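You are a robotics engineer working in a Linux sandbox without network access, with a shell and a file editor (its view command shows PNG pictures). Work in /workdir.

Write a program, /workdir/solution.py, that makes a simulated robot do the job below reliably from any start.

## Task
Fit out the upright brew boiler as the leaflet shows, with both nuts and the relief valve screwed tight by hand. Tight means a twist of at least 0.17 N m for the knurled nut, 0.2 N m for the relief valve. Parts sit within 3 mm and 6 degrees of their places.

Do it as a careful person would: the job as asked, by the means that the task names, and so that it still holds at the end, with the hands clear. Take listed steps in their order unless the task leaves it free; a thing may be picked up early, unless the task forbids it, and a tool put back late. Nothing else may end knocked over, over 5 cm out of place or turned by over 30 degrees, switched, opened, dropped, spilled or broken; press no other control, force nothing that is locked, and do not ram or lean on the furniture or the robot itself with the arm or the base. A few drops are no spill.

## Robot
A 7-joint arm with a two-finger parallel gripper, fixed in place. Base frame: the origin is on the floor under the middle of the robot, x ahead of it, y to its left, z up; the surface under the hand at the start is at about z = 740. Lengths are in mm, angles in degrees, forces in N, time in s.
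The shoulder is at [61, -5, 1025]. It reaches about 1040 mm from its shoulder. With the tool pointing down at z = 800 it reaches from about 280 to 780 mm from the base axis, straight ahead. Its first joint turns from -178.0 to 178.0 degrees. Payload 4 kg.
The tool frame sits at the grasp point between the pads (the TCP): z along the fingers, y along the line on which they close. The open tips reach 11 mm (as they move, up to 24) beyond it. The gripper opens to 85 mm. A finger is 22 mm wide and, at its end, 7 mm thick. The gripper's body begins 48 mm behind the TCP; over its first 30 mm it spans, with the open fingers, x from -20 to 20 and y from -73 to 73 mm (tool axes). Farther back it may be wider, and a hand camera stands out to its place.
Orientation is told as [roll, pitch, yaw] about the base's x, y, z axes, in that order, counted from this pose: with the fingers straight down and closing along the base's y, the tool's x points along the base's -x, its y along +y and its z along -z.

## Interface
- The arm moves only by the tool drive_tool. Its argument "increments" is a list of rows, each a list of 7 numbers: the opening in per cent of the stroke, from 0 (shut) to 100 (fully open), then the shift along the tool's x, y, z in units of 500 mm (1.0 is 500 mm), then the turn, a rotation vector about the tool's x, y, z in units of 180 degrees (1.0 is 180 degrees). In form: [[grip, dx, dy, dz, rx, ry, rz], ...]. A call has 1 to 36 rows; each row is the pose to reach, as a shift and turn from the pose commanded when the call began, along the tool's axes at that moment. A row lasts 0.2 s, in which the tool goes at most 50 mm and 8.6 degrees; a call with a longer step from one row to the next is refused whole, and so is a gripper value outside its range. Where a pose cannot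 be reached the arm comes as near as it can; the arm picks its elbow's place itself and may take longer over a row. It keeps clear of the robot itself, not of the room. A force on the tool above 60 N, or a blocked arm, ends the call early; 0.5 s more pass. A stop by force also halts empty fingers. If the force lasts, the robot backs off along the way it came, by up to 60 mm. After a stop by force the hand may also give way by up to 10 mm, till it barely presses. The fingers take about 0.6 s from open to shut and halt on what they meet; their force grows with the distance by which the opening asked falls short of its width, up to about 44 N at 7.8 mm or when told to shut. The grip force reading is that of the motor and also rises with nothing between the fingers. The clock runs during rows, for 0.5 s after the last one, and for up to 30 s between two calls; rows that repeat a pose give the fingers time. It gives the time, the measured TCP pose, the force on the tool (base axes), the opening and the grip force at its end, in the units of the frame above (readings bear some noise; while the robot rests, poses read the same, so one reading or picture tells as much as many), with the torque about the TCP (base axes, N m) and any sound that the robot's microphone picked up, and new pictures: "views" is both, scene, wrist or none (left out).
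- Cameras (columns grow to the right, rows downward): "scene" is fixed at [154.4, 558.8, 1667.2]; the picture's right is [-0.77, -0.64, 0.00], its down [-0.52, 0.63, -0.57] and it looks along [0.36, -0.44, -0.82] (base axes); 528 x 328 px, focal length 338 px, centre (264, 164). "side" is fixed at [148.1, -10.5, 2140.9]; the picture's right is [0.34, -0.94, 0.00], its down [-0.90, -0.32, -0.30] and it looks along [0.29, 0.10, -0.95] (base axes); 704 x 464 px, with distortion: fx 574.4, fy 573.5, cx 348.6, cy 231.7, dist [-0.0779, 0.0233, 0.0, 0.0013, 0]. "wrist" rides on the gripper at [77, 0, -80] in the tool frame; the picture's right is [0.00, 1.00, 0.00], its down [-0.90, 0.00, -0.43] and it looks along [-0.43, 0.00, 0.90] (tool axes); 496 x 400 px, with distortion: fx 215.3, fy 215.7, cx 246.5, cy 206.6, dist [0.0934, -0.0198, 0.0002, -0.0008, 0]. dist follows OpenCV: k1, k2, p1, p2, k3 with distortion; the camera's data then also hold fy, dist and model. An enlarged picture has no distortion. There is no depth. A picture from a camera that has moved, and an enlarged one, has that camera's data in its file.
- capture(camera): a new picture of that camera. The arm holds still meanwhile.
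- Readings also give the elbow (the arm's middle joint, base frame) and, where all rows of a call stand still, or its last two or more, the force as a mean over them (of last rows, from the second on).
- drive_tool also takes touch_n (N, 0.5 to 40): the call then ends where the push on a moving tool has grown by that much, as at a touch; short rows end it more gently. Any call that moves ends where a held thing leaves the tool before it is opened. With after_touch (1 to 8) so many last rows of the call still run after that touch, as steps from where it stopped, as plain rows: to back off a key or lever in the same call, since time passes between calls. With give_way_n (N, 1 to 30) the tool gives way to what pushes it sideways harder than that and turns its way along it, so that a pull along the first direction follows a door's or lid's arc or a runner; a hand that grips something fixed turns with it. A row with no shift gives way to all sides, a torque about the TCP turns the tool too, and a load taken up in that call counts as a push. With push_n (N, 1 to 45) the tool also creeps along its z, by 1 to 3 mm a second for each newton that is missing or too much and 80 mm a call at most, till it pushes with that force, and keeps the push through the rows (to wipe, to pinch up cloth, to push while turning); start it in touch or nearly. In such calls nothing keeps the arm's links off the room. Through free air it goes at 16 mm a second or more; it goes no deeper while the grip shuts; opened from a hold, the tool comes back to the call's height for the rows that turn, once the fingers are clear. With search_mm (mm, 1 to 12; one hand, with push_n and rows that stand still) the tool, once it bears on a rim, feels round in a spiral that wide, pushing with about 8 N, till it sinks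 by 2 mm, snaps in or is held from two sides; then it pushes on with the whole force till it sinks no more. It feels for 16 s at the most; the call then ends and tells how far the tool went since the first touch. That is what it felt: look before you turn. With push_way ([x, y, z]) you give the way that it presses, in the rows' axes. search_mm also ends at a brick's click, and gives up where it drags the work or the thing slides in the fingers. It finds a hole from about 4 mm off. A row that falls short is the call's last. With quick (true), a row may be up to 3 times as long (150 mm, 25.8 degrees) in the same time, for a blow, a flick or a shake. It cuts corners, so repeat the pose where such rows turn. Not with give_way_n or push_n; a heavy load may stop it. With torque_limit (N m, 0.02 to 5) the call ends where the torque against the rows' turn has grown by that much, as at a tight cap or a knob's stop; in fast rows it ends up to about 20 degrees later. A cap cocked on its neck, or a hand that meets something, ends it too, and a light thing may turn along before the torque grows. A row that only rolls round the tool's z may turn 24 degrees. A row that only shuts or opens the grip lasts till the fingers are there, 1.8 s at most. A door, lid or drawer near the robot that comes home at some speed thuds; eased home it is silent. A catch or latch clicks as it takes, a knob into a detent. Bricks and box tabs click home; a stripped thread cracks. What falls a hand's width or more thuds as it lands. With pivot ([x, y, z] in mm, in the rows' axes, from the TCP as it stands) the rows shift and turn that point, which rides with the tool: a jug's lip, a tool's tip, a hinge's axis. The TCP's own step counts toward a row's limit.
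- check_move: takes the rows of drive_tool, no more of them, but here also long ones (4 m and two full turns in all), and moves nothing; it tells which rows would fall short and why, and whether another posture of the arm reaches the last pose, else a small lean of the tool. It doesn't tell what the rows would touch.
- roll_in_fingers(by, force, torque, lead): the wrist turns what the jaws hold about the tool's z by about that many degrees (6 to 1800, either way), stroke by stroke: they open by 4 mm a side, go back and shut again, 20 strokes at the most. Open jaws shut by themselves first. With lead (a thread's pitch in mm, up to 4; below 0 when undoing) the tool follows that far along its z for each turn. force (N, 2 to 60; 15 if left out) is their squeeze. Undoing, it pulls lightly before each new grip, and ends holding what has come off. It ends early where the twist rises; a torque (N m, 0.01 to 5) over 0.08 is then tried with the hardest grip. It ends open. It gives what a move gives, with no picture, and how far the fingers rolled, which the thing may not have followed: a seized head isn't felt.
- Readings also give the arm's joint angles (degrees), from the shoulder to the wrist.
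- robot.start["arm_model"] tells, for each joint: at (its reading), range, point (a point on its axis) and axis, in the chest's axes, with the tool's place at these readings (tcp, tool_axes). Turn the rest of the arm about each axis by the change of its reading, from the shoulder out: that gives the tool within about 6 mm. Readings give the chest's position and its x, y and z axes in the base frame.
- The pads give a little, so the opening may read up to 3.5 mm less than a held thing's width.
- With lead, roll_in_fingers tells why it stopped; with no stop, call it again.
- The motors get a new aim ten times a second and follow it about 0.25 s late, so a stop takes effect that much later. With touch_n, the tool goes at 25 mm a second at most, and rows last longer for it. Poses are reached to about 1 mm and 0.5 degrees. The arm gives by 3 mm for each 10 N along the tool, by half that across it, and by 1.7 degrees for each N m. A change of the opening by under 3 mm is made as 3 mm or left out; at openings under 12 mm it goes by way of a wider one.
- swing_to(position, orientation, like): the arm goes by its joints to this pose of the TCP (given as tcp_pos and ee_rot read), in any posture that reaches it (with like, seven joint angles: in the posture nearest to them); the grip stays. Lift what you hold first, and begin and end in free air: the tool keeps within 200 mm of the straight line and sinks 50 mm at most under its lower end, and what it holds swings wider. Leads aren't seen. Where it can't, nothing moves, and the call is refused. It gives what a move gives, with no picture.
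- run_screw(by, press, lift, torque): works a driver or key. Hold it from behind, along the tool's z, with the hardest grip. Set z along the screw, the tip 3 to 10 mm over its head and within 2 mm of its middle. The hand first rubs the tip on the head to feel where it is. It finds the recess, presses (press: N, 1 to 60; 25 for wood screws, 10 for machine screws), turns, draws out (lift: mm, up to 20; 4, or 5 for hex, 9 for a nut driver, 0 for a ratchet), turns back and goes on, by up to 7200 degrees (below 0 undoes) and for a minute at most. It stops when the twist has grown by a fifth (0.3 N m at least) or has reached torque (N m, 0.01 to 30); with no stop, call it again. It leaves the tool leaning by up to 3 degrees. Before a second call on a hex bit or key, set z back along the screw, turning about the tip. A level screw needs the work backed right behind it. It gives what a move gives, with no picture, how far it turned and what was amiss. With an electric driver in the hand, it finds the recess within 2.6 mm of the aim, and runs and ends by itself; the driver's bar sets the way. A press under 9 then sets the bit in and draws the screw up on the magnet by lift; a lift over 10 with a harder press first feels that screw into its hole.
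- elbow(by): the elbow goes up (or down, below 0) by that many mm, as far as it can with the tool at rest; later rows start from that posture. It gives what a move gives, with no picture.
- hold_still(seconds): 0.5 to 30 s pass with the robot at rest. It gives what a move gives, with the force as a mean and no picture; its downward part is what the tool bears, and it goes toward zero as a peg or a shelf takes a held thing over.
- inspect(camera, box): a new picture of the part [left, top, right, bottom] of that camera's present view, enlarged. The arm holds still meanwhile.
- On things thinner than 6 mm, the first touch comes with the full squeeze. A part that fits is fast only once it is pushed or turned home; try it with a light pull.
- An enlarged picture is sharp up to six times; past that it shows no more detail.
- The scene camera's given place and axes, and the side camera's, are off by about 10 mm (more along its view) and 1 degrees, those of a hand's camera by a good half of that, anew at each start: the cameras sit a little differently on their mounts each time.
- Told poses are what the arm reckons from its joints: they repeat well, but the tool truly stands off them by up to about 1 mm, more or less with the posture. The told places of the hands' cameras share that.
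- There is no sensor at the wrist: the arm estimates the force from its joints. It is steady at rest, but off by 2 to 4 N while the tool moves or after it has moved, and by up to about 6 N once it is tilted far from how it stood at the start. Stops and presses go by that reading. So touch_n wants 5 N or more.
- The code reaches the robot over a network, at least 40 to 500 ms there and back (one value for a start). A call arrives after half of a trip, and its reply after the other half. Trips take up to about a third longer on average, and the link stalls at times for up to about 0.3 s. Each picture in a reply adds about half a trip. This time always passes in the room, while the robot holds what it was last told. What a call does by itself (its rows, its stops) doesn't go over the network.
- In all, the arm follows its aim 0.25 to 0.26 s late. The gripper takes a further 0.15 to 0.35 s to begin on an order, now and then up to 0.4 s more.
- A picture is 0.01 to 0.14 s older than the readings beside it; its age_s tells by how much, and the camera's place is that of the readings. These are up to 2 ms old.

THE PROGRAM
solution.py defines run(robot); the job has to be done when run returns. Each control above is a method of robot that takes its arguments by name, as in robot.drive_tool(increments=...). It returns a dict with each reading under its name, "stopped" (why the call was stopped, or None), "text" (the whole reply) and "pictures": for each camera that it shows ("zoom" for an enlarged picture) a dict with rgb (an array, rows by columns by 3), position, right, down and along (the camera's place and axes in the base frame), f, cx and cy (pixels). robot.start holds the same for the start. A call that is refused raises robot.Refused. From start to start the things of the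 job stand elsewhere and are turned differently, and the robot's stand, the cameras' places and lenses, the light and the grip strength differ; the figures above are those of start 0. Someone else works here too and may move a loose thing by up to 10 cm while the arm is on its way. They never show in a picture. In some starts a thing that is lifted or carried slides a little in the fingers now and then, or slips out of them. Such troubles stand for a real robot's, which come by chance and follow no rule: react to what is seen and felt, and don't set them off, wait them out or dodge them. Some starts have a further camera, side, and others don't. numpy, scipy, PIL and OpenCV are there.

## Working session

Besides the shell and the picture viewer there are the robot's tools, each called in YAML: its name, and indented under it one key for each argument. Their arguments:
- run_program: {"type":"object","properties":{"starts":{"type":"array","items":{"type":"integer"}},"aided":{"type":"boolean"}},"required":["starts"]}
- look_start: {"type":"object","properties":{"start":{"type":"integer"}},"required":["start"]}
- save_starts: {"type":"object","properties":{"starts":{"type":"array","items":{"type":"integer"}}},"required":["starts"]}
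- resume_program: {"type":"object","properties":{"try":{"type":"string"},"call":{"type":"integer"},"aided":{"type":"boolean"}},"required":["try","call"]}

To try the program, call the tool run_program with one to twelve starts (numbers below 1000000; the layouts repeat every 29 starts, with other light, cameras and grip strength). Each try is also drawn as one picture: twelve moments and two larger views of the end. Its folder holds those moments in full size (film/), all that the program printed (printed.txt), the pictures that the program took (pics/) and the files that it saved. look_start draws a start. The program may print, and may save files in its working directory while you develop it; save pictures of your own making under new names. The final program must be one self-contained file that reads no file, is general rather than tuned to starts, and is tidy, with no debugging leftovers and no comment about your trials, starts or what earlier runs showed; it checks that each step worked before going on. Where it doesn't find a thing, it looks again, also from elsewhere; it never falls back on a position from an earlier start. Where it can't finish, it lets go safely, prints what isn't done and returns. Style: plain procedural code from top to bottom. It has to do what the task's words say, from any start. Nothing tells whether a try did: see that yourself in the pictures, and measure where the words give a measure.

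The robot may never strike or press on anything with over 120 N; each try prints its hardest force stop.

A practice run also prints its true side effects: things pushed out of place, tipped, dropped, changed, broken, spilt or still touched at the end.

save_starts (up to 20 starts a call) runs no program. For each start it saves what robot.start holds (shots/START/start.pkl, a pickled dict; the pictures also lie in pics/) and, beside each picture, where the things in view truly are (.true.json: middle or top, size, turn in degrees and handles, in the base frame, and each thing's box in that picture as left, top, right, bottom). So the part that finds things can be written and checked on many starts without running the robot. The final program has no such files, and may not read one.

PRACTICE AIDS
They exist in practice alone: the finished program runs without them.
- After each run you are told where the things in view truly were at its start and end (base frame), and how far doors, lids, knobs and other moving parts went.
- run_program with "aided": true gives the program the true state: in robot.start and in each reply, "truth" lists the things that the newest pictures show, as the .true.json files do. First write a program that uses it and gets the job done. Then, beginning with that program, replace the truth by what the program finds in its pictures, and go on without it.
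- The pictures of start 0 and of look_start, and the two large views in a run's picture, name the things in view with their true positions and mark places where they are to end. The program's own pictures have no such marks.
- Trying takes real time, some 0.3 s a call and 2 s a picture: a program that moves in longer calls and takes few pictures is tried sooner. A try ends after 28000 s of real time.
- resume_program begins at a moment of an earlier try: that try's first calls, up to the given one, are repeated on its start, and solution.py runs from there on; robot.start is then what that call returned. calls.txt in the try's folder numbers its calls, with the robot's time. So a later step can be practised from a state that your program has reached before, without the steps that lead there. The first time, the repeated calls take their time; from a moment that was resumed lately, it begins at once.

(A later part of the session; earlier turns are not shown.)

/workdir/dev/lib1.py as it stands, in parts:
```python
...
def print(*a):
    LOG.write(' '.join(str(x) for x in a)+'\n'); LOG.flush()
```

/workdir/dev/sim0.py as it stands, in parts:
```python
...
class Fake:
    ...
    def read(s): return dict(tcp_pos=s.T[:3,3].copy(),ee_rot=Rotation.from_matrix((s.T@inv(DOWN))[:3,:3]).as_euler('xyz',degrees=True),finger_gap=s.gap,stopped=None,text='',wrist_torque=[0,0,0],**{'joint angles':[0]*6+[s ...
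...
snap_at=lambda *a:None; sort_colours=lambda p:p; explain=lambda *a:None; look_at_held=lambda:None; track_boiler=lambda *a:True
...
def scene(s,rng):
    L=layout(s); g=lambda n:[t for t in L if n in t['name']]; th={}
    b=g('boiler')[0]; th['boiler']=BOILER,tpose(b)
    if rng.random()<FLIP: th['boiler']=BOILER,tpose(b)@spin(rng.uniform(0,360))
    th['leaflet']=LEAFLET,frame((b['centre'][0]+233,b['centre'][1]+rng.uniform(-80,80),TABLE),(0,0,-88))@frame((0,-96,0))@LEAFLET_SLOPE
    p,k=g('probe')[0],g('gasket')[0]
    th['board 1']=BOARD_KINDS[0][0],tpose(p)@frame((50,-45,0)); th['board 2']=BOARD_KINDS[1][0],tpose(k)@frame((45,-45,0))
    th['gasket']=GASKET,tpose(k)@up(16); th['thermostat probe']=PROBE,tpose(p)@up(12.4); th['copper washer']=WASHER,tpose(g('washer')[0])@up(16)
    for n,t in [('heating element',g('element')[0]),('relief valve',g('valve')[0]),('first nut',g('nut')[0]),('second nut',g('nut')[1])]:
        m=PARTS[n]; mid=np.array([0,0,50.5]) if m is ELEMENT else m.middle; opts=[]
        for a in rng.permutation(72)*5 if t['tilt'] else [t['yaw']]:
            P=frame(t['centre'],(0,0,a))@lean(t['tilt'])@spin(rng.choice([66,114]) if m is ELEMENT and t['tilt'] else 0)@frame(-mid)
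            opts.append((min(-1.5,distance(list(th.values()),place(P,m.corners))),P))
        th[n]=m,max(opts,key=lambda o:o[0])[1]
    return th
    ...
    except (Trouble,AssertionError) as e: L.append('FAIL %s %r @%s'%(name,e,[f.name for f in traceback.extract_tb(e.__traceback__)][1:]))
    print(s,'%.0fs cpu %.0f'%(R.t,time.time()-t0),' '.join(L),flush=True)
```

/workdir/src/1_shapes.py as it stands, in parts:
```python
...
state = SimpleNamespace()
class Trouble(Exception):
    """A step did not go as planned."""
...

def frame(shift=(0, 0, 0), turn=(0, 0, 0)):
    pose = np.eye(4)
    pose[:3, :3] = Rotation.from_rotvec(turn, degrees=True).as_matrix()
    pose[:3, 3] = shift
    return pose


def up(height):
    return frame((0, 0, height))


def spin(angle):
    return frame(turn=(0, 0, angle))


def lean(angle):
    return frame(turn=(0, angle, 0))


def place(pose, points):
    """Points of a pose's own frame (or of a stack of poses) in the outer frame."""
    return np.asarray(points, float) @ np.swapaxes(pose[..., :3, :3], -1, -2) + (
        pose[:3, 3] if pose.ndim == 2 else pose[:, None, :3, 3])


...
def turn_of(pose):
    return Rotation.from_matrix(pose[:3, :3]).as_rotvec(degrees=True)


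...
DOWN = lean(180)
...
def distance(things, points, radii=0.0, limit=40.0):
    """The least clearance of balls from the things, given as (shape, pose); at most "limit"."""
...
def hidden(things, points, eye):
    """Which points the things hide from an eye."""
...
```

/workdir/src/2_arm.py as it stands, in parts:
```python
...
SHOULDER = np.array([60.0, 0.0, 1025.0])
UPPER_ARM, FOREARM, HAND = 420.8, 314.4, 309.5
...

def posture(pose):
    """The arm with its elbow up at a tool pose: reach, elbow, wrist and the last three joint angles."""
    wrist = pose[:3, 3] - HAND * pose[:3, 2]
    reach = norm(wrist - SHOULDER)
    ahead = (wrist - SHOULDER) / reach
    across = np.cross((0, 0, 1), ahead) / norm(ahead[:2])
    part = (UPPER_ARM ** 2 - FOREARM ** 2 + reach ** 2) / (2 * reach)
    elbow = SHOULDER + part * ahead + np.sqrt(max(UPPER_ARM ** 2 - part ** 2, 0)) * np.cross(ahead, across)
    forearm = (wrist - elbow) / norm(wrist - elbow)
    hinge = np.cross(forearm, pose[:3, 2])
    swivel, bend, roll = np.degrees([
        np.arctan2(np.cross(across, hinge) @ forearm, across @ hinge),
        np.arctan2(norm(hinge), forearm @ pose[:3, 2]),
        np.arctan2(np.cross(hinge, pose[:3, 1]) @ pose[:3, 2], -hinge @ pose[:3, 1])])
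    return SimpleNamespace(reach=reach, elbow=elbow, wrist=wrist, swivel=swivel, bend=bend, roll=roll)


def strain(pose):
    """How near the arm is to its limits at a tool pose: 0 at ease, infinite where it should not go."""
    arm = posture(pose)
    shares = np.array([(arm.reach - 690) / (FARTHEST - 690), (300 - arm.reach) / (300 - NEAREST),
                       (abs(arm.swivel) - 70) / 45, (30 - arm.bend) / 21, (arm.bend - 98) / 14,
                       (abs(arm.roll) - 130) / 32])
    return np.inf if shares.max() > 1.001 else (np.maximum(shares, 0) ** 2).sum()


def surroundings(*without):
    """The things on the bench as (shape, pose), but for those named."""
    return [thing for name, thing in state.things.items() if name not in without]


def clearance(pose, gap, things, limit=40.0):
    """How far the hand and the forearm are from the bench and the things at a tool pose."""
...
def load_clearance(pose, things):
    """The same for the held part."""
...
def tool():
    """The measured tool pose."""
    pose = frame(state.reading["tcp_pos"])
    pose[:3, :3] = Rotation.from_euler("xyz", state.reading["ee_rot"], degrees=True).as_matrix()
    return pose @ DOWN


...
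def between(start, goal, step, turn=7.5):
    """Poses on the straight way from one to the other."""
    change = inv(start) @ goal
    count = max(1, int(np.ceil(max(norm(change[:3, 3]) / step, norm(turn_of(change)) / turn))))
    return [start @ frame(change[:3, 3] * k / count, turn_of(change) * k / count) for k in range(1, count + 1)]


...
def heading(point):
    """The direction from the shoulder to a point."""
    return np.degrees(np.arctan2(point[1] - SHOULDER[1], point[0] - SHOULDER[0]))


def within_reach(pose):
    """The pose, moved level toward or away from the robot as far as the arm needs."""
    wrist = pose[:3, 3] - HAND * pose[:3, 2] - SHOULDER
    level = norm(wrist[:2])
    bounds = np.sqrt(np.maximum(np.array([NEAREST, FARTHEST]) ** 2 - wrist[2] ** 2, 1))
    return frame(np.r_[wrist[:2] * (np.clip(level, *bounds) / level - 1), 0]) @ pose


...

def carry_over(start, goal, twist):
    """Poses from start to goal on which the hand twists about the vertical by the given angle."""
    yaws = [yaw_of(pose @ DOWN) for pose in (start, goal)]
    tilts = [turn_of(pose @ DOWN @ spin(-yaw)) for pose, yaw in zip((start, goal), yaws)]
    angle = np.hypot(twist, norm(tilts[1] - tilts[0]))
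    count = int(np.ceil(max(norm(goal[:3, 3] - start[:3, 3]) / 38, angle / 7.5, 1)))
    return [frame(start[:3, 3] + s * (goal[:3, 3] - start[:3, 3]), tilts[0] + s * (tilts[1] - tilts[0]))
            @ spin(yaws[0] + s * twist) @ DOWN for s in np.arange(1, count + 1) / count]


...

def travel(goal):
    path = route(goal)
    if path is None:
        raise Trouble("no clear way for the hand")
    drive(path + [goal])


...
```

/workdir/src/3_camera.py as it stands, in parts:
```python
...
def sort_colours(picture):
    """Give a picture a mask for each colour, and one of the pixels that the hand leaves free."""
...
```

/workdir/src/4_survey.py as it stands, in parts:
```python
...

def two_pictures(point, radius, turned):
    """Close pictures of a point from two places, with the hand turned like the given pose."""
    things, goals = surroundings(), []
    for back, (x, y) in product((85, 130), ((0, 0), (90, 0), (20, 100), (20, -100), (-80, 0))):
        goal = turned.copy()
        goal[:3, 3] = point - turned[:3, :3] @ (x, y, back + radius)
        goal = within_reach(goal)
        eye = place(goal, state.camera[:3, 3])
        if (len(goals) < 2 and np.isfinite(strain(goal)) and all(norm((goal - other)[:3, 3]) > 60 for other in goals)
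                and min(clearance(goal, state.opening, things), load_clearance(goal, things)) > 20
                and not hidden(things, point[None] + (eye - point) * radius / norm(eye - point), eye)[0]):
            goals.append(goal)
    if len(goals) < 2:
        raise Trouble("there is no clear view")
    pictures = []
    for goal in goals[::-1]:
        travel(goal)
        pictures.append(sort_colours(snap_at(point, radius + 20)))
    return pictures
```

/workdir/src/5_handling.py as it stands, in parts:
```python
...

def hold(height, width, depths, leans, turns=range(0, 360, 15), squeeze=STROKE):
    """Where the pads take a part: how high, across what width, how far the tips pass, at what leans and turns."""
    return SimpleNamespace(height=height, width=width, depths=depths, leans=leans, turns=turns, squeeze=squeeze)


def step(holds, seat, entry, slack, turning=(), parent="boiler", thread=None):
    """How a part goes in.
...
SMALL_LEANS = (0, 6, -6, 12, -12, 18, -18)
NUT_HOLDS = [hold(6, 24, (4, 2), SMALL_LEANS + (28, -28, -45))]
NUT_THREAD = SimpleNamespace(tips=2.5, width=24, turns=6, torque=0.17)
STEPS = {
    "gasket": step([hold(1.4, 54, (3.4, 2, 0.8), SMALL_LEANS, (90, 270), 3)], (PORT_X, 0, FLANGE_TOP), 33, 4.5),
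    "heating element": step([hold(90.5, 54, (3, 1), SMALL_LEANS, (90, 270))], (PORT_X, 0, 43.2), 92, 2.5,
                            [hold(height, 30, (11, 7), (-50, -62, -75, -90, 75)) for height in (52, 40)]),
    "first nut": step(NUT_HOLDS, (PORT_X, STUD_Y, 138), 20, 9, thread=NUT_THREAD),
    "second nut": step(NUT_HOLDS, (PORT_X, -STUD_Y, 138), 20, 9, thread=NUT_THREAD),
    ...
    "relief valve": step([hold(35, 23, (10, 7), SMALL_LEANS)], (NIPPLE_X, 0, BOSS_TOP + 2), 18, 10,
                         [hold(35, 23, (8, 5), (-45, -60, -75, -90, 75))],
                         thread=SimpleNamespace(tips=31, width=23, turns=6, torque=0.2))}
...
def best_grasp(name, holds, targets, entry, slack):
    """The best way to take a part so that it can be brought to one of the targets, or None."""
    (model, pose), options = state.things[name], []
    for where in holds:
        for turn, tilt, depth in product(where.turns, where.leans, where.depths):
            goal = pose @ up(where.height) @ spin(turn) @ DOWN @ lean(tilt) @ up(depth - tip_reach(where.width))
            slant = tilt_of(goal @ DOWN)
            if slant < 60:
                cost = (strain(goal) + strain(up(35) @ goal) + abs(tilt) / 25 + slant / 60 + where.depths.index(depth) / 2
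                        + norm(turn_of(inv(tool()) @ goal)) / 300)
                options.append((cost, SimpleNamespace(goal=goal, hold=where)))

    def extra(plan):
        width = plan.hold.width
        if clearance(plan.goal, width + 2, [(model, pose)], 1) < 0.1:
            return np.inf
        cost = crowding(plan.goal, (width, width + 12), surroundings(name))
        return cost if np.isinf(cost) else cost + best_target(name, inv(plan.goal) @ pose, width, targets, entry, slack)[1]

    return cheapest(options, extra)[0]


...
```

```bash
cd /workdir; python3 - <<'E'
s=open('src/2_arm.py').read()
old=s[s.index('def posture(pose):'):s.index('def strain(')]
new='''def forearm_frame(wrist):
    """With the elbow up: the elbow's place and axes there, z toward the wrist and y level."""
    reach = norm(wrist - SHOULDER)
    rise = np.degrees(np.arcsin((wrist - SHOULDER)[2] / reach))
    drop = np.degrees(np.arccos(np.clip((FOREARM ** 2 + reach ** 2 - UPPER_ARM ** 2) / (2 * FOREARM * reach), -1, 1)))
    return frame(wrist, (0, 0, heading(wrist))) @ lean(90 - rise + drop) @ up(-FOREARM)


def posture(pose):
    """The arm at a tool pose: reach, elbow, wrist and the last three joint angles."""
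    wrist = pose[:3, 3] - HAND * pose[:3, 2]
    forearm = forearm_frame(wrist)
    local = forearm[:3, :3].T @ pose[:3, :3]
    swivel, bend, roll = np.degrees([np.arctan2(local[1, 2], local[0, 2]), np.arccos(np.clip(local[2, 2], -1, 1)),
                                     np.arctan2(local[2, 1], local[2, 0])])
    return SimpleNamespace(reach=norm(wrist - SHOULDER), elbow=forearm[:3, 3], wrist=wrist, swivel=swivel, bend=bend,
                           roll=roll)


def pose_at(wrist, swivel, bend, roll):
    return forearm_frame(wrist) @ up(FOREARM) @ spin(swivel) @ lean(bend) @ spin(180 - roll) @ up(HAND)


'''
s=s.replace(old,new)
old=s[s.index('def carry_over('):s.index('def travel(')]
new='''def carry_over(start, goal):
    """Poses from start to goal on which the wrist goes straight and its joints turn evenly."""
    first, last = [np.r_[arm.wrist, arm.swivel, arm.bend, arm.roll] for arm in (posture(start), posture(goal))]

    def poses(count):
        return [within_reach(pose_at(row[:3], *row[3:])) for row in np.linspace(first, last, count + 1)]

    coarse = poses(12)
    steps = [inv(one) @ other for one, other in zip(coarse, coarse[1:])]
    return poses(int(np.ceil(12 * max(max(norm(step[:3, 3]) / 38, norm(turn_of(step)) / 7.4, 0.01) for step in steps))))[1:]


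def followable(path):
    """Whether the wrist's joints stay in range along a path, without a flip."""
    angles = np.array([(arm.swivel, arm.bend, arm.roll) for arm in map(posture, path)])
    return (abs(angles) <= np.maximum((140, 114, 168), abs(angles[0]) + 3)).all() and abs(np.diff(angles, axis=0)).max() < 35


def route(goal, margin=22.0):
    """The lowest way to a tool pose (up, across, down) that stays clear of everything, or None."""
    start, things, gap = tool(), surroundings(), state.reading["finger_gap"]

    def room(pose):
        return min(clearance(pose, gap, things, margin), load_clearance(pose, things))

    ends = [(pose[:3, 3], room(pose) - 2) for pose in (start, goal)]
    for height in [0, *np.arange(min(start[2, 3], goal[2, 3]) + 30, 1130, 30)]:
        for rises in product(*[{0, max(0, height - pose[2, 3])} if height > 1000 else {max(0, height - pose[2, 3])}
                               for pose in (start, goal)]):
            tops = [within_reach(up(rise) @ pose) for rise, pose in zip(rises, (start, goal))]
            path = between(start, tops[0], 30) + carry_over(*tops) + between(tops[1], goal, 30)
            path = [within_reach(pose) for pose in path[:-1]] + [goal]
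            path = [pose for pose, last in zip(path, [start] + path) if not np.allclose(pose, last, atol=1e-3)] or [goal]
            if followable([start] + path) and all(
                    room(pose) >= min([margin] + [least + 0.2 * norm(pose[:3, 3] - end) for end, least in ends])
                    for last, row in zip([start] + path, path) for pose in between(last, row, 20, 8.5)):
                return [pose for last, row in zip([start] + path, path) for pose in between(last, row, 45, 8.2)]
    return None


'''
new=new.replace('''        for rises in product(*[{0, max(0, height - pose[2, 3])} if height > 1000 else {max(0, height - pose[2, 3])}
                               for pose in (start, goal)]):
            tops = [within_reach(up(rise) @ pose) for rise, pose in zip(rises, (start, goal))]
''','''@@        tops = [within_reach(up(max(0, height - pose[2, 3])) @ pose) for pose in (start, goal)]
''')
a,b=new.split('@@'); l=b.split('\n'); b='\n'.join([l[0]]+[x[4:] if x.startswith('            ') else x for x in l[1:]]); new=a+b
s=s.replace(old,new)
open('src/2_arm.py','w').write(s)

s=open('src/1_shapes.py').read()
old=s[s.index('def frame('):s.index('def up(')]
new='''def frame(shift=(0, 0, 0), turn=(0, 0, 0)):
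    pose = np.eye(4)
    pose[:3, :3], pose[:3, 3] = cv2.Rodrigues(np.radians(turn))[0], shift
    return pose


'''
s=s.replace(old,new)
open('src/1_shapes.py','w').write(s)

s=open('src/4_survey.py').read()
old=s[s.index('def two_pictures('):]
new='''def two_pictures(point, radius, turned):
    """Close pictures of a point from two places, with the hand turned like the given pose if it can be."""
    things, goals = surroundings(), []
    outward = spin(heading(point)) @ lean(-18) @ spin(-heading(point))
    stances = [turned, outward @ turned] + [outward @ spin(heading(point) + yaw) @ DOWN for yaw in (120, 240)]
    for stance, back, (x, y) in product(stances, (85, 130), ((0, 0), (90, 0), (20, 100), (20, -100), (-80, 0))):
        goal = stance.copy()
        goal[:3, 3] = point - stance[:3, :3] @ (x, y, back + radius)
        goal = within_reach(goal)
        eye = place(goal, state.camera[:3, 3])
        sight, (ahead, aside, away) = (eye - point) / norm(eye - point), place(inv(goal), point)
        if (len(goals) < 2 and ahead > -100 and abs(aside) < 130 and away > 60 and np.isfinite(strain(goal))
                and all(sight @ other < 0.95 for _, other in goals)
                and min(clearance(goal, state.opening, things), load_clearance(goal, things)) > 20
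                and not hidden(things, point[None] + sight * radius, eye)[0]):
            goals.append((goal, sight))
    if len(goals) < 2:
        raise Trouble("there is no clear view")
    pictures = []
    for goal, _ in goals[::-1]:
        travel(goal)
        pictures.append(sort_colours(snap_at(point, radius + 20)))
    return pictures


'''
s=s.replace(old,new)
open('src/4_survey.py','w').write(s)

s=open('src/5_handling.py').read()
s=s.replace('SMALL_LEANS, (90, 270), 3)','SMALL_LEANS, ACROSS, 3)').replace('SMALL_LEANS, (90, 270))','SMALL_LEANS, ACROSS)')
s=s.replace('NUT_HOLDS = ','ACROSS = {90: 0, 270: 0, 70: 0.8, 110: 0.8, 250: 0.8, 290: 0.8}\nALL_ROUND = dict.fromkeys(range(0, 360, 15), 0)\nNUT_HOLDS = ',1).replace('turns=range(0, 360, 15)','turns=None').replace('turns=turns, squeeze','turns=turns or ALL_ROUND, squeeze')
s=s.replace('+ norm(turn_of(inv(tool()) @ goal)) / 300)','+ where.turns[turn] + norm(turn_of(inv(tool()) @ goal)) / 300)')
s=s.replace('strain(up(35) @ goal)','strain(within_reach(up(35) @ goal))')
s=s.replace('(-50, -62, -75, -90, 75)','(-50, -62, -75, -90, -105, 75, 90, 105)').replace('(-45, -60, -75, -90, 75)','(-45, -60, -75, -90, -105, 60, 75, 90, 105)')
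s=s.replace('SMALL_LEANS + (28, -28, -45)','SMALL_LEANS + (28, -28)').replace('''NUT_THREAD = ''','''NUT_TURNING = [hold(6, 24, (4, 8), (45, -45))]
NUT_THREAD = ''').replace('20, 9, thread=NUT_THREAD','20, 9, NUT_TURNING, thread=NUT_THREAD')
open('src/5_handling.py','w').write(s)
s=open('dev/sim0.py').read()
s=s.replace("    print(s,'%.0fs","    pickle.dump((state.things,state.bare,R.T),open('tmp/fail%d.pkl'%s,'wb'))\n    print(s,'%.0fs")
s=s.replace("    p,k=g('probe')","    if distance([th['leaflet']],np.linspace(np.r_[g('element')[0]['centre'][:2],740],np.r_[g('element')[0]['centre'][:2],840],9))<50: del th['leaflet']\n    p,k=g('probe')")
open('dev/sim0.py','w').write(s)
E
python3 - <<'E'
exec(open('/workdir/dev/h.py').read())
for T in (frame((500,100,900),(0,0,-60))@DOWN@lean(-22), frame((600,-200,800),(0,0,100))@DOWN@lean(40)):
    a=posture(T); print(a.reach,a.swivel,a.bend,a.roll,abs(pose_at(a.wrist,a.swivel,a.bend,a.roll)-T).max(),norm(a.elbow-SHOULDER))
T=frame((465,-92.9,1075.5))@DOWN; a=posture(T); print(a)
E
(python3 dev/sim0.py "range(0,10)" > tmp/a.txt 2>&1 &  python3 dev/sim0.py "range(10,20)" > tmp/b.txt 2>&1; wait); cat tmp/a.txt tmp/b.txt | sed 's/(a0 s0)//g; s/\[281\/0\]//g' | cut -c1-330
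```

```text
460.8058145368068 -28.81104519261958 50.957621980259425 73.39257348013787 1.1368683772161603e-13 420.80000000000007
505.6149984206933 -61.21420612267613 46.15574167890937 -128.02644743892256 5.684341886080802e-14 420.80000000000007
namespace(reach=np.float64(549.777600489507), elbow=array([ 162.08,  -23.42, 1432.56]), wrist=array([ 465. ,  -92.9, 1385. ]), swivel=np.float64(1.587030694598195e-15), bend=np.float64(81.29981744346958), roll=np.float64(-167.08083082406083))
0 267s cpu 7 gask elem nut  nut  prob wash valv(a90 s15) valv(a90 s3) valv(a90 s3) valv(a90 s3) FAIL relief valve Trouble('the relief valve would not stand up') @['take']
1 253s cpu 5 gask(a6 s6) elem nut  nut  prob wash valv(a60 s33) valv 
2 258s cpu 4 gask elem nut  nut  prob wash valv(a60 s33) valv 
3 272s cpu 7 gask(a18 s18) elem nut  nut  prob wash(a6 s6) valv(a90 s3) valv(a90 s3) valv(a90 s3) valv(a90 s3) FAIL relief valve Trouble('the relief valve would not stand up') @['take']
4 253s cpu 4 gask(a18 s18) elem nut  nut  prob wash(a6 s6) valv(a60 s20) valv 
5 258s cpu 6 gask elem nut(a12 s12)  nut  prob(a6 s6) wash valv(a60 s33) valv(a6 s6) 
6 253s cpu 5 gask elem nut  nut  prob(a12 s12) wash(a6 s6) valv(a75 s15) valv(a6 s6) 
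7 243s cpu 4 gask elem nut  nut  prob wash valv(a45 s33) valv 
8 260s cpu 5 gask elem nut(a28 s5)  nut  prob wash valv(a60 s33) valv 
9 86s cpu 4 gask(a12 s12) elem(a62 s23) elem(a75 s8) FAIL heating element Trouble('no clear way for the hand') @['take', 'look_at_part', 'two_pictures', 'travel']
10 55s cpu 1 gask(a18 s18) elem(a75 s12) FAIL heating element Trouble('no clear way for the hand') @['take', 'look_at_part', 'two_pictures', 'travel']
11 250s cpu 5 gask elem nut  nut(a0 s28)  prob wash(a12 s12) valv(a60 s33) valv(a12 s12) [125/12]
12 261s cpu 7 gask elem nut  nut  prob wash valv(a90 s3) valv(a90 s3) valv(a90 s3) valv(a90 s3) FAIL relief valve Trouble('the relief valve would not stand up') @['take']
13 248s cpu 4 gask elem(a12 s12) nut  nut  prob wash valv(a60 s33) valv 
14 252s cpu 5 gask elem nut  nut(a28 s9)  prob wash valv(a75 s18) valv 
15 266s cpu 7 gask elem(a18 s18) nut  nut(a28 s9)  prob wash valv(a105 s12) valv(a90 s3) valv(a90 s3) valv(a90 s3) FAIL relief valve Trouble('the relief valve would not stand up') @['take']
16 251s cpu 4 gask elem nut  nut  prob wash valv(a60 s16) valv 
17 252s cpu 4 gask elem nut  nut  prob wash valv(a60 s33) valv 
18 255s cpu 5 gask elem nut  nut  prob wash valv(a75 s18) valv 
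19 245s cpu 6 gask(a12 s12) elem(a6 s6) nut(a6 s6)  nut  prob(a6 s6) wash(a12 s12) valv(a75 s18) valv(a12 s12) [93/6]
```

```bash
cd /workdir; ls; ls src dev runs tmp | head -100; wc -l src/*.py; cat dev/build.sh; cat src/1_shapes.py
```

```text
dev
pics
runs
shots
solution.py
src
start0
tmp
dev:
build.sh
colours.py
e1.py
e2.py
e3.py
f1.py
f2.py
f3.py
f4.py
f5.py
fit0.py
h.py
hook_collect.py
lib0.py
lib1.py
m0.py
mont.py
sim0.py
t1.py
t2.py
t3.py
t4.py
t5.py

runs:
002_start0
003_start0
004_start0
005_start7
006_start0
007_start0
008_start1
008_start14
008_start2
008_start9

src:
1_shapes.py
2_arm.py
3_camera.py
4_survey.py
5_handling.py

tmp:
R.pkl
a.txt
b.txt
fail0.pkl
fail1.pkl
fail10.pkl
fail11.pkl
fail12.pkl
fail13.pkl
fail14.pkl
fail15.pkl
fail16.pkl
fail17.pkl
fail18.pkl
fail19.pkl
fail2.pkl
fail3.pkl
fail4.pkl
fail5.pkl
fail6.pkl
fail7.pkl
fail8.pkl
fail9.pkl
l.png
m.png
m1.png
  251 src/1_shapes.py
  243 src/2_arm.py
  250 src/3_camera.py
  261 src/4_survey.py
  371 src/5_handling.py
 1376 total
#!/bin/bash
# build.sh [out] [hook]
cd /workdir; out=${1:-solution.py}; cat src/*.py $2 > $out
"""Fit out the brew boiler: gasket, heating element, two nuts, probe, washer and relief valve.

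Everything is found with the hand's camera. Each thing is modelled as a stack of prisms; its colour gives a
rough pose and its edges an exact one. The same models keep the hand clear of the things on the bench.
Poses are 4 x 4 matrices in the base frame, lengths are in mm and angles in degrees.
"""
from itertools import product
from types import SimpleNamespace

import cv2
import numpy as np
from numpy.linalg import inv, norm
from scipy.spatial.transform import Rotation

state = SimpleNamespace()


class Trouble(Exception):
    """A step did not go as planned."""


# ---------------------------------------------------------------- poses

def frame(shift=(0, 0, 0), turn=(0, 0, 0)):
    pose = np.eye(4)
    pose[:3, :3], pose[:3, 3] = cv2.Rodrigues(np.radians(turn))[0], shift
    return pose


def up(height):
    return frame((0, 0, height))


def spin(angle):
    return frame(turn=(0, 0, angle))


def lean(angle):
    return frame(turn=(0, angle, 0))


def place(pose, points):
    """Points of a pose's own frame (or of a stack of poses) in the outer frame."""
    return np.asarray(points, float) @ np.swapaxes(pose[..., :3, :3], -1, -2) + (
        pose[:3, 3] if pose.ndim == 2 else pose[:, None, :3, 3])


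def nudge(pose, step, about=(0, 0, 0)):
    """The pose shifted by step[:3] and turned by step[3:] about its own point, both along the outer axes."""
    pivot = place(pose, about)
    return frame(pivot + step[:3], step[3:6]) @ frame(-pivot) @ pose


def turn_of(pose):
    return Rotation.from_matrix(pose[:3, :3]).as_rotvec(degrees=True)


def yaw_of(pose):
    return np.degrees(np.arctan2(pose[1, 0] - pose[0, 1], pose[0, 0] + pose[1, 1]))


def tilt_of(pose):
    return np.degrees(np.arccos(np.clip(pose[2, 2], -1, 1)))


def wrap(angle, period=360):
    return (angle + period / 2) % period - period / 2


DOWN = lean(180)
TABLE = 740.0


# ---------------------------------------------------------------- shapes

def circle(radius, x=0, y=0, corners=32):
    angles = np.arange(corners) * 2 * np.pi / corners
    return np.c_[x + radius * np.cos(angles), y + radius * np.sin(angles)]


def rectangle(x0, x1, y0, y1):
    return np.array([[x0, y0], [x1, y0], [x1, y1], [x0, y1]], float)


def lozenge(middle, end, reach, x=0):
    """The flange's outline: the hull of a large circle and two small ones at y = +-reach."""
    a = np.arcsin((middle - end) / reach)
    flank, tip = np.linspace(-a, a, 5), np.linspace(a, np.pi - a, 9)
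    half = np.r_[middle * np.c_[np.cos(flank), np.sin(flank)], end * np.c_[np.cos(tip), np.sin(tip)] + (0, reach)]
    return np.r_[half, -half] + (x, 0)


def prism(outline, low, high, edges="top foot side", colour=None, bore=0):
    """A convex upright prism. "edges" names those that show in pictures; a "hole" is only its two rims."""
    along = np.roll(outline, -1, 0) - outline
    sides = np.c_[along[:, 1], -along[:, 0], np.zeros(len(along))] / norm(along, axis=1)[:, None]
    middle = np.r_[outline.mean(0), (low + high) / 2]
    return SimpleNamespace(
        outline=outline, low=low, high=high, edges=edges, colour=colour, bore=bore, middle=middle,
        radius=np.hypot(norm(outline - middle[:2], axis=1).max(), (high - low) / 2),
        normals=np.r_[sides, [[0, 0, 1], [0, 0, -1]]], offsets=np.r_[(sides[:, :2] * outline).sum(1), high, -low])


def edge_samples(solid, step):
    """Rows of point, direction, the two faces' normals and whether the edge shows off the silhouette."""
    lines, count = [], len(solid.outline)
    for i, corner in enumerate(solid.outline):
        following, side = solid.outline[(i + 1) % count], solid.normals[i]
        for name, z, cap in (("top", solid.high, solid.normals[-2]), ("foot", solid.low, solid.normals[-1])):
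            if solid.edges == "hole" or name in solid.edges:
                lines.append((np.r_[corner, z], np.r_[following, z], cap, cap if solid.edges == "hole" else side, 1))
        if "side" in solid.edges:
            lines.append((np.r_[corner, solid.low], np.r_[corner, solid.high], side, solid.normals[:count][i - 1],
                          count <= 6))
    rows = []
    for start, end, one, other, crease in lines:
        n = max(1, round(norm(end - start) / step))
        rows += [np.r_[start + (end - start) * (k + 0.5) / n, (end - start) / norm(end - start), one, other, crease]
                 for k in range(n)]
    return rows


def skin_samples(solid, inset=1.0):
    """Points just under a prism's surface: in any picture they fall on the thing."""
    ring = solid.outline[::max(1, len(solid.outline) // 10)] - solid.middle[:2]
    radii = norm(ring, axis=1)[:, None]
    rings = [ring * (1 - inset / radii)] + ([ring / radii * (solid.bore + inset)] if solid.bore else [])
    half = max(0.0, (solid.high - solid.low) / 2 - inset)
    levels = np.linspace(-half, half, 1 + int(np.ceil(half / 10))) if half > 1 else [0]
    return [np.r_[point, z] + solid.middle for ring in rings for point in ring for z in levels]


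def shape(solids, step=1.5, marks=(), **facts):
    """A model made of prisms. "marks" are further (points, colour) that tell it from other things."""
    bodies = [solid for solid in solids if solid.edges != "hole"]
    marks = [(skin_samples(solid), solid.colour) for solid in bodies if solid.colour] + list(marks)
    palette = sorted({colour for _, colour in marks})
    corners = np.array([np.r_[point, z] for solid in bodies for point in solid.outline[::1 + len(solid.outline) // 16]
                        for z in (solid.low, solid.high)])
    middle = (corners.min(0) + corners.max(0)) / 2
    return SimpleNamespace(
        solids=solids, bodies=bodies, corners=corners, middle=middle, radius=norm(corners - middle, axis=1).max(),
        edges=np.array([row for solid in solids for row in edge_samples(solid, step)]), palette=palette,
        skin=np.array([point for points, _ in marks for point in points]).reshape(-1, 3),
        colours=[palette.index(colour) for points, colour in marks for _ in points], **facts)


def raised(outline, height):
    return np.c_[outline, np.full(len(outline), height)]


# The boiler's frame is on the bench under its middle, with x toward the valve's nipple.
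PORT_X, STUD_Y, NIPPLE_X = -22.1, 36.0, 40.9
FLANGE_TOP, STUD_TOP, BOSS_TOP, NIPPLE_TOP = 126.0, 153.0, 127.0, 141.5
BOILER = shape([
    prism(rectangle(-84.5, 84.5, -69.5, 69.5), 0, 3.5, "top"),
    prism(circle(65.07, corners=48), 3.5, 117.7, "top"),
    prism(circle(63), 110, 120, ""),
    prism(lozenge(26.72, 12.75, 35.2, PORT_X), 120, FLANGE_TOP, "top"),
    prism(circle(20.17, PORT_X), 120, FLANGE_TOP, "hole"),
    prism(circle(2.8, PORT_X, STUD_Y, 16), FLANGE_TOP, 151.6, "top side"),
    prism(circle(2.8, PORT_X, -STUD_Y, 16), FLANGE_TOP, 151.6, "top side"),
    prism(circle(13.6, NIPPLE_X, corners=6), 120, BOSS_TOP, "top", "brass"),
    prism(circle(5.15, NIPPLE_X, corners=24), BOSS_TOP, 141, "top", "brass")], 2.0,
    marks=[(raised(circle(60, corners=16), 118), "steel"), (raised(rectangle(-78, 78, -63, 63), 3), "steel"),
           (raised(circle(73, corners=16), 118), "bench"), (raised(rectangle(-92, 92, -62, 62), 0), "bench"),
           (raised(rectangle(-77, 77, -77, 77), 0), "bench")])

# A part's frame is at the middle of its lowest face when fitted. It looks the same after a turn of "period".
GASKET = shape([
    prism(lozenge(27, 12.4, 36), 0.4, 2.5, "top foot", "green", bore=19.5),
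    prism(circle(18.7), 0.4, 2.5, "hole"),
    prism(circle(3.4, 0, STUD_Y, 16), 0.4, 2.5, "hole"),
    prism(circle(3.4, 0, -STUD_Y, 16), 0.4, 2.5, "hole")],
    colour="green", anchor=(0, 0, 1), period=180, reversible=True, tilts=(0, 20), level=4)
ELEMENT = shape([
    prism(circle(15, corners=20), 0, 70, "", "copper"),
    prism(circle(12, corners=12), 70, 86, ""),
    prism(lozenge(26.9, 12.5, 35.9), 86.2, 94.8, "top foot", "brass"),
    prism(circle(4.4, corners=16), 94.7, 94.8, "hole"),
    prism(circle(4.3, 0, STUD_Y, 16), 86.2, 94.8, "hole"),
    prism(circle(4.3, 0, -STUD_Y, 16), 86.2, 94.8, "hole"),
    prism(circle(4.5, 18, 0, 16), 94.8, 100.5),
    prism(circle(4.5, -18, 0, 16), 94.8, 100.5),
    prism(rectangle(17.5, 18.5, -3, 3), 100.5, 108, ""),
    prism(rectangle(-18.5, -17.5, -3, 3), 100.5, 108, "")], 2.0,
    colour="brass", anchor=(0, 0, 91), period=180, reversible=False, tilts=(0, 60, 83, 105, 165), level=3)
NUT = shape([
    prism(circle(12), 0, 12, colour="brass"),
    prism(circle(3.45, corners=16), 0, 12, "hole")], 1.0,
    colour="brass", anchor=(0, 0, 6), period=0, reversible=True, tilts=(0, 30, 60, 90), level=8)
PROBE = shape([
    prism(circle(2.8, corners=12), 0, 44, "side"),
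    prism(circle(7.9, corners=6), 44, 50, "top foot side", "brass"),
    prism(circle(6.93, corners=16), 50, 69.6, "top side", "blue")], 1.0,
    colour="blue", anchor=(0, 0, 60), period=60, reversible=False, tilts=(0, 60, 85), level=3)
WASHER = shape([
    prism(circle(12), 0.5, 1.7, "top foot", "copper", bore=7),
    prism(circle(6.9), 0.5, 1.7, "hole")], 1.0,
    colour="copper", anchor=(0, 0, 1), period=0, reversible=True, tilts=(0, 25), level=6)
VALVE = shape([
    prism(circle(14.5, corners=6), 0, 19.8, colour="brass"),
    prism(circle(11.5), 19.8, 43.9, "top side", "brass"),
    prism(circle(8.6, corners=24), 43.9, 49.7, "top side", "red")], 1.0,
    colour="brass", anchor=(0, 0, 21), period=60, reversible=False, tilts=(0, 75, 93, 110, 180), level=5)

PARTS = {"gasket": GASKET, "heating element": ELEMENT, "first nut": NUT, "second nut": NUT, "thermostat probe": PROBE,
         "copper washer": WASHER, "relief valve": VALVE}

# A kitting board carries either a tube and the probe's holder, or the ribs for the gasket and the washer.
SLAB = [prism(rectangle(-85, 85, -95, 95), 3, 7.3, "top foot"), prism(rectangle(-85, 85, -95, 95), 0, 8, "")]
HOLDERS = [prism(circle(21, 45, 45), 8, 100, "top side"), prism(circle(17, 45, 45), 8, 100, "hole"),
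           prism(circle(8.7, -50, 45, 16), 8, 56, "side")]
RIBS = [prism(rectangle(-49, -41, 0, 90), 8, 16, "top"), prism(rectangle(19, 61, 33, 47), 8, 16, "top")]
BOARD = shape(SLAB, 5.0)
BOARD_KINDS = [(shape(SLAB + extras, 5.0), shape(extras, 2.0)) for extras in (HOLDERS, RIBS)]

# The leaflet's own frame lies in its face: x along its lower edge, y up the slope.
LEAFLET = shape([prism(rectangle(-210, 210, 0, 323), -3, 0, "top")], 12.0)
LEAFLET_SLOPE = frame(turn=(55, 0, 0))


def distance(things, points, radii=0.0, limit=40.0):
    """The least clearance of balls from the things, given as (shape, pose); at most "limit"."""
    radii = np.broadcast_to(radii, len(points))
    least = limit
    for model, pose in things:
        local = place(inv(pose), points)
        for solid in model.bodies:
            near = norm(local - solid.middle, axis=1) - radii < solid.radius + least
            if near.any():
                outside = local[near] @ solid.normals.T - solid.offsets
                side, cap = outside[:, :-2].max(1), outside[:, -2:].max(1)
                gaps = np.where((side > 0) & (cap > 0), np.hypot(side, cap), np.maximum(side, cap))
                least = min(least, (gaps - radii[near]).min())
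    return least


def hidden(things, points, eye):
    """Which points the things hide from an eye."""
    covered = np.zeros(len(points), bool)
    for model, pose in things:
        local, local_eye = place(inv(pose), points), place(inv(pose), eye)
        for solid in model.bodies:
            room = solid.offsets - 0.2 - local @ solid.normals.T
            rate = (local_eye - local) @ solid.normals.T
            where = room / np.where(abs(rate) < 1e-9, 1e-9, rate)
            covered |= np.where(rate <= -1e-9, where, 0).max(1) < np.where(rate > -1e-9, where, 1).min(1)
    return covered
```

```bash
cd /workdir; cat src/2_arm.py
```

```text
# ---------------------------------------------------------------- the hand and the arm

SHOULDER = np.array([60.0, 0.0, 1025.0])
UPPER_ARM, FOREARM, HAND = 420.8, 314.4, 309.5
NEAREST, FARTHEST = 258.0, 725.0
STROKE, PAD = 85.0, 6.7
CAMERA = frame((77, 0, -80)) @ lean(-25.46) @ spin(90)


def tip_reach(gap):
    """How far the finger tips reach beyond the TCP at an opening."""
    return float(np.interp(gap, (0, 14.5, 25.1, 38.3, 55.1, 68.3, 85.1), (24.1, 24.2, 23.8, 22.6, 20, 16.9, 11)))


def pad_points(gap):
    tip = tip_reach(gap)
    return np.array([(x, side * y, tip - back) for side in (-1, 1) for y in (gap / 2, gap / 2 + PAD)
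                     for x in np.linspace(-11, 11, 7) for back in (0, 3, 7, 12, 18, 25, 32, 38)])


def hand_balls(gap):
    """Centres and radii of balls that cover the hand, its camera and the wrist, in the tool's frame."""
    tip, half = tip_reach(gap), gap / 2
    balls = [(*point, 0) for point in pad_points(gap)]
    for side in (-1, 1):
        balls += [(x, side * (half + out), tip - back, radius) for x in (-4, 4)
                  for out, back, radius in ((8.5, 13, 4.5), (9.5, 20, 5.5), (11, 28, 7), (13, 37, 9))]
        balls += [(x, side * y, z, 13) for x in (-8, 8) for y, z in (
            (half + 18, tip - 50), (half / 2 + 34, tip / 2 - 52), (half / 3 + 46, -68), (half / 2 + 16, -50), (15, -62),
            (38, -70), (45, -88))]
    balls += [(0, 0, -95, 40), (0, 0, -125, 42), (87, 0, -98, 30), (55, 0, -115, 22)]
    balls += [(58, y, -170, 28) for y in (-28, 0, 28)] + [(0, 0, z, 49) for z in range(-160, -320, -30)]
    balls = np.array(balls, float)
    return balls[:, :3], balls[:, 3]


def fingers(gap):
    """The fingers as a thing that hides parts from the camera."""
    tip, half = tip_reach(gap), gap / 2
    return SimpleNamespace(bodies=[
        prism(rectangle(-x, x, *sorted((side * (half - 0.6), side * (half + out)))), -90, tip - back)
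        for side in (-1, 1) for x, out, back in ((12, 8, 0), (10, 16, 8), (16, 45, 34))]
        + [prism(rectangle(-22, 22, -50, 50), -90, -46)])


def pads(gap):
    """The pads' faces toward the camera, as a model in the tool's frame."""
    end = tip_reach(gap) - 2.9
    return shape([prism(rectangle(10.99, 11, *sorted((side * (gap / 2 + 1.45), side * (gap / 2 + 6.65)))), end - 33.9, end)
                  for side in (-1, 1)], 0.3)


def forearm_frame(wrist):
    """With the elbow up: the elbow's place and axes there, z toward the wrist and y level."""
    reach = norm(wrist - SHOULDER)
    rise = np.degrees(np.arcsin((wrist - SHOULDER)[2] / reach))
    drop = np.degrees(np.arccos(np.clip((FOREARM ** 2 + reach ** 2 - UPPER_ARM ** 2) / (2 * FOREARM * reach), -1, 1)))
    return frame(wrist, (0, 0, heading(wrist))) @ lean(90 - rise + drop) @ up(-FOREARM)


def posture(pose):
    """The arm at a tool pose: reach, elbow, wrist and the last three joint angles."""
    wrist = pose[:3, 3] - HAND * pose[:3, 2]
    forearm = forearm_frame(wrist)
    local = forearm[:3, :3].T @ pose[:3, :3]
    swivel, bend, roll = np.degrees([np.arctan2(local[1, 2], local[0, 2]), np.arccos(np.clip(local[2, 2], -1, 1)),
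                                     np.arctan2(local[2, 1], local[2, 0])])
    return SimpleNamespace(reach=norm(wrist - SHOULDER), elbow=forearm[:3, 3], wrist=wrist, swivel=swivel, bend=bend,
                           roll=roll)


def pose_at(wrist, swivel, bend, roll):
    return forearm_frame(wrist) @ up(FOREARM) @ spin(swivel) @ lean(bend) @ spin(180 - roll) @ up(HAND)


def strain(pose):
    """How near the arm is to its limits at a tool pose: 0 at ease, infinite where it should not go."""
    arm = posture(pose)
    shares = np.array([(arm.reach - 690) / (FARTHEST - 690), (300 - arm.reach) / (300 - NEAREST),
                       (abs(arm.swivel) - 70) / 45, (30 - arm.bend) / 21, (arm.bend - 98) / 14,
                       (abs(arm.roll) - 130) / 32])
    return np.inf if shares.max() > 1.001 else (np.maximum(shares, 0) ** 2).sum()


def surroundings(*without):
    """The things on the bench as (shape, pose), but for those named."""
    return [thing for name, thing in state.things.items() if name not in without]


def clearance(pose, gap, things, limit=40.0):
    """How far the hand and the forearm are from the bench and the things at a tool pose."""
    centres, radii = hand_balls(gap)
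    arm = posture(pose)
    points = np.r_[place(pose, centres), np.linspace(arm.wrist, arm.elbow, 7)]
    radii = np.r_[radii, np.full(7, 52.0)]
    return distance(things, points, radii, min(limit, (points[:, 2] - radii).min() - TABLE))


def load_clearance(pose, things):
    """The same for the held part."""
    if not state.held:
        return np.inf
    model, grip = state.held
    points = place(pose @ grip, np.r_[model.corners, model.skin, model.edges[::8, :3]])
    return distance(things, points, 0, points[:, 2].min() - TABLE)


def tool():
    """The measured tool pose."""
    pose = frame(state.reading["tcp_pos"])
    pose[:3, :3] = Rotation.from_euler("xyz", state.reading["ee_rot"], degrees=True).as_matrix()
    return pose @ DOWN


def drive(poses, opening=None, **limits):
    """Go through tool poses, a row each. True if a limit that was asked for ended the move."""
    state.opening = state.opening if opening is None else float(np.clip(opening, 0, STROKE))
    for first in range(0, len(poses), 36):
        steps = [inv(tool()) @ pose for pose in poses[first:first + 36]]
        rows = [[100 * state.opening / STROKE, *(step[:3, 3] / 500).tolist(), *(turn_of(step) / 180).tolist()]
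                for step in steps]
        try:
            state.reading = state.robot.drive_tool(increments=rows, **limits)
        except state.robot.Refused as refusal:
            raise Trouble(f"a move was refused: {refusal}") from None
        stopped = state.reading["stopped"]
        if state.held and state.reading["finger_gap"] < state.width - 2.4:
            state.held = None
            raise Trouble("the part left the fingers")
        if stopped and limits and "asked" in stopped:
            return True
        if stopped or "out of reach" in state.reading["text"]:
            raise Trouble(stopped or "a pose was out of reach")
    return False


def grip(opening):
    drive([tool()], opening)


def between(start, goal, step, turn=7.5):
    """Poses on the straight way from one to the other."""
    change = inv(start) @ goal
    count = max(1, int(np.ceil(max(norm(change[:3, 3]) / step, norm(turn_of(change)) / turn))))
    return [start @ frame(change[:3, 3] * k / count, turn_of(change) * k / count) for k in range(1, count + 1)]


def glide(goal, step=20.0, **limits):
    return drive(between(tool(), goal, step), **limits)


def settle(goal):
    """Come to rest at a pose, closer than the arm does by itself."""
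    for _ in range(4):
        if norm(tool()[:3, 3] - goal[:3, 3]) < 0.4 and norm(turn_of(inv(tool()) @ goal)) < 0.4:
            break
        drive(between(tool(), goal, 15) + [goal])


def heading(point):
    """The direction from the shoulder to a point."""
    return np.degrees(np.arctan2(point[1] - SHOULDER[1], point[0] - SHOULDER[0]))


def within_reach(pose):
    """The pose, moved level toward or away from the robot as far as the arm needs."""
    wrist = pose[:3, 3] - HAND * pose[:3, 2] - SHOULDER
    level = norm(wrist[:2])
    bounds = np.sqrt(np.maximum(np.array([NEAREST, FARTHEST]) ** 2 - wrist[2] ** 2, 1))
    return frame(np.r_[wrist[:2] * (np.clip(level, *bounds) / level - 1), 0]) @ pose


def leaned_to_reach(pose, pivot):
    """The pose, leaned about a point toward the robot by the few degrees that the arm may need."""
    axis = place(spin(heading(pivot)), (0, -1, 0))
    for angle in np.arange(0, 6.1, 0.25):
        leaned = frame(pivot, angle * axis) @ frame(-pivot) @ pose
        if norm(leaned[:3, 3] - HAND * leaned[:3, 2] - SHOULDER) <= FARTHEST:
            break
    return leaned


def carry_over(start, goal):
    """Poses from start to goal on which the wrist goes straight and its joints turn evenly."""
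    first, last = [np.r_[arm.wrist, arm.swivel, arm.bend, arm.roll] for arm in (posture(start), posture(goal))]

    def poses(count):
        return [within_reach(pose_at(row[:3], *row[3:])) for row in np.linspace(first, last, count + 1)]

    coarse = poses(12)
    steps = [inv(one) @ other for one, other in zip(coarse, coarse[1:])]
    return poses(int(np.ceil(12 * max(max(norm(step[:3, 3]) / 38, norm(turn_of(step)) / 7.4, 0.01) for step in steps))))[1:]


def followable(path):
    """Whether the wrist's joints stay in range along a path, without a flip."""
    angles = np.array([(arm.swivel, arm.bend, arm.roll) for arm in map(posture, path)])
    return (abs(angles) <= np.maximum((140, 114, 168), abs(angles[0]) + 3)).all() and abs(np.diff(angles, axis=0)).max() < 35


def route(goal, margin=22.0):
    """The lowest way to a tool pose (up, across, down) that stays clear of everything, or None."""
    start, things, gap = tool(), surroundings(), state.reading["finger_gap"]

    def room(pose):
        return min(clearance(pose, gap, things, margin), load_clearance(pose, things))

    ends = [(pose[:3, 3], room(pose) - 2) for pose in (start, goal)]
    for height in [0, *np.arange(min(start[2, 3], goal[2, 3]) + 30, 1130, 30)]:
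        tops = [within_reach(up(max(0, height - pose[2, 3])) @ pose) for pose in (start, goal)]
        path = between(start, tops[0], 30) + carry_over(*tops) + between(tops[1], goal, 30)
        path = [within_reach(pose) for pose in path[:-1]] + [goal]
        path = [pose for pose, last in zip(path, [start] + path) if not np.allclose(pose, last, atol=1e-3)] or [goal]
        if followable([start] + path) and all(
                room(pose) >= min([margin] + [least + 0.2 * norm(pose[:3, 3] - end) for end, least in ends])
                for last, row in zip([start] + path, path) for pose in between(last, row, 20, 8.5)):
            return [pose for last, row in zip([start] + path, path) for pose in between(last, row, 45, 8.2)]
    return None


def travel(goal):
    path = route(goal)
    if path is None:
        raise Trouble("no clear way for the hand")
    drive(path + [goal])


def unwind():
    """Swing high over the bench into the posture, elbow up, that all planning assumes."""
    for (x, y), yaw in product(((450, 100), (420, -60), (400, 250), (500, 0)), (-90, -50, -130, 90, 180)):
        goal = frame((x, y, 1080), (0, 0, yaw)) @ DOWN
        arm = posture(goal)
        like = [heading((x, y)), 20, 0, 80, 0, arm.bend, arm.roll]
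        try:
            state.reading = state.robot.swing_to(position=[x, y, 1080], orientation=[0, 0, yaw],
                                                 like=[float(angle) for angle in like])
        except state.robot.Refused:
            continue
        joints = state.reading["joint angles"]
        if joints[1] > 0 and abs(joints[2]) < 60 and abs(joints[4]) < 60:
            return
```

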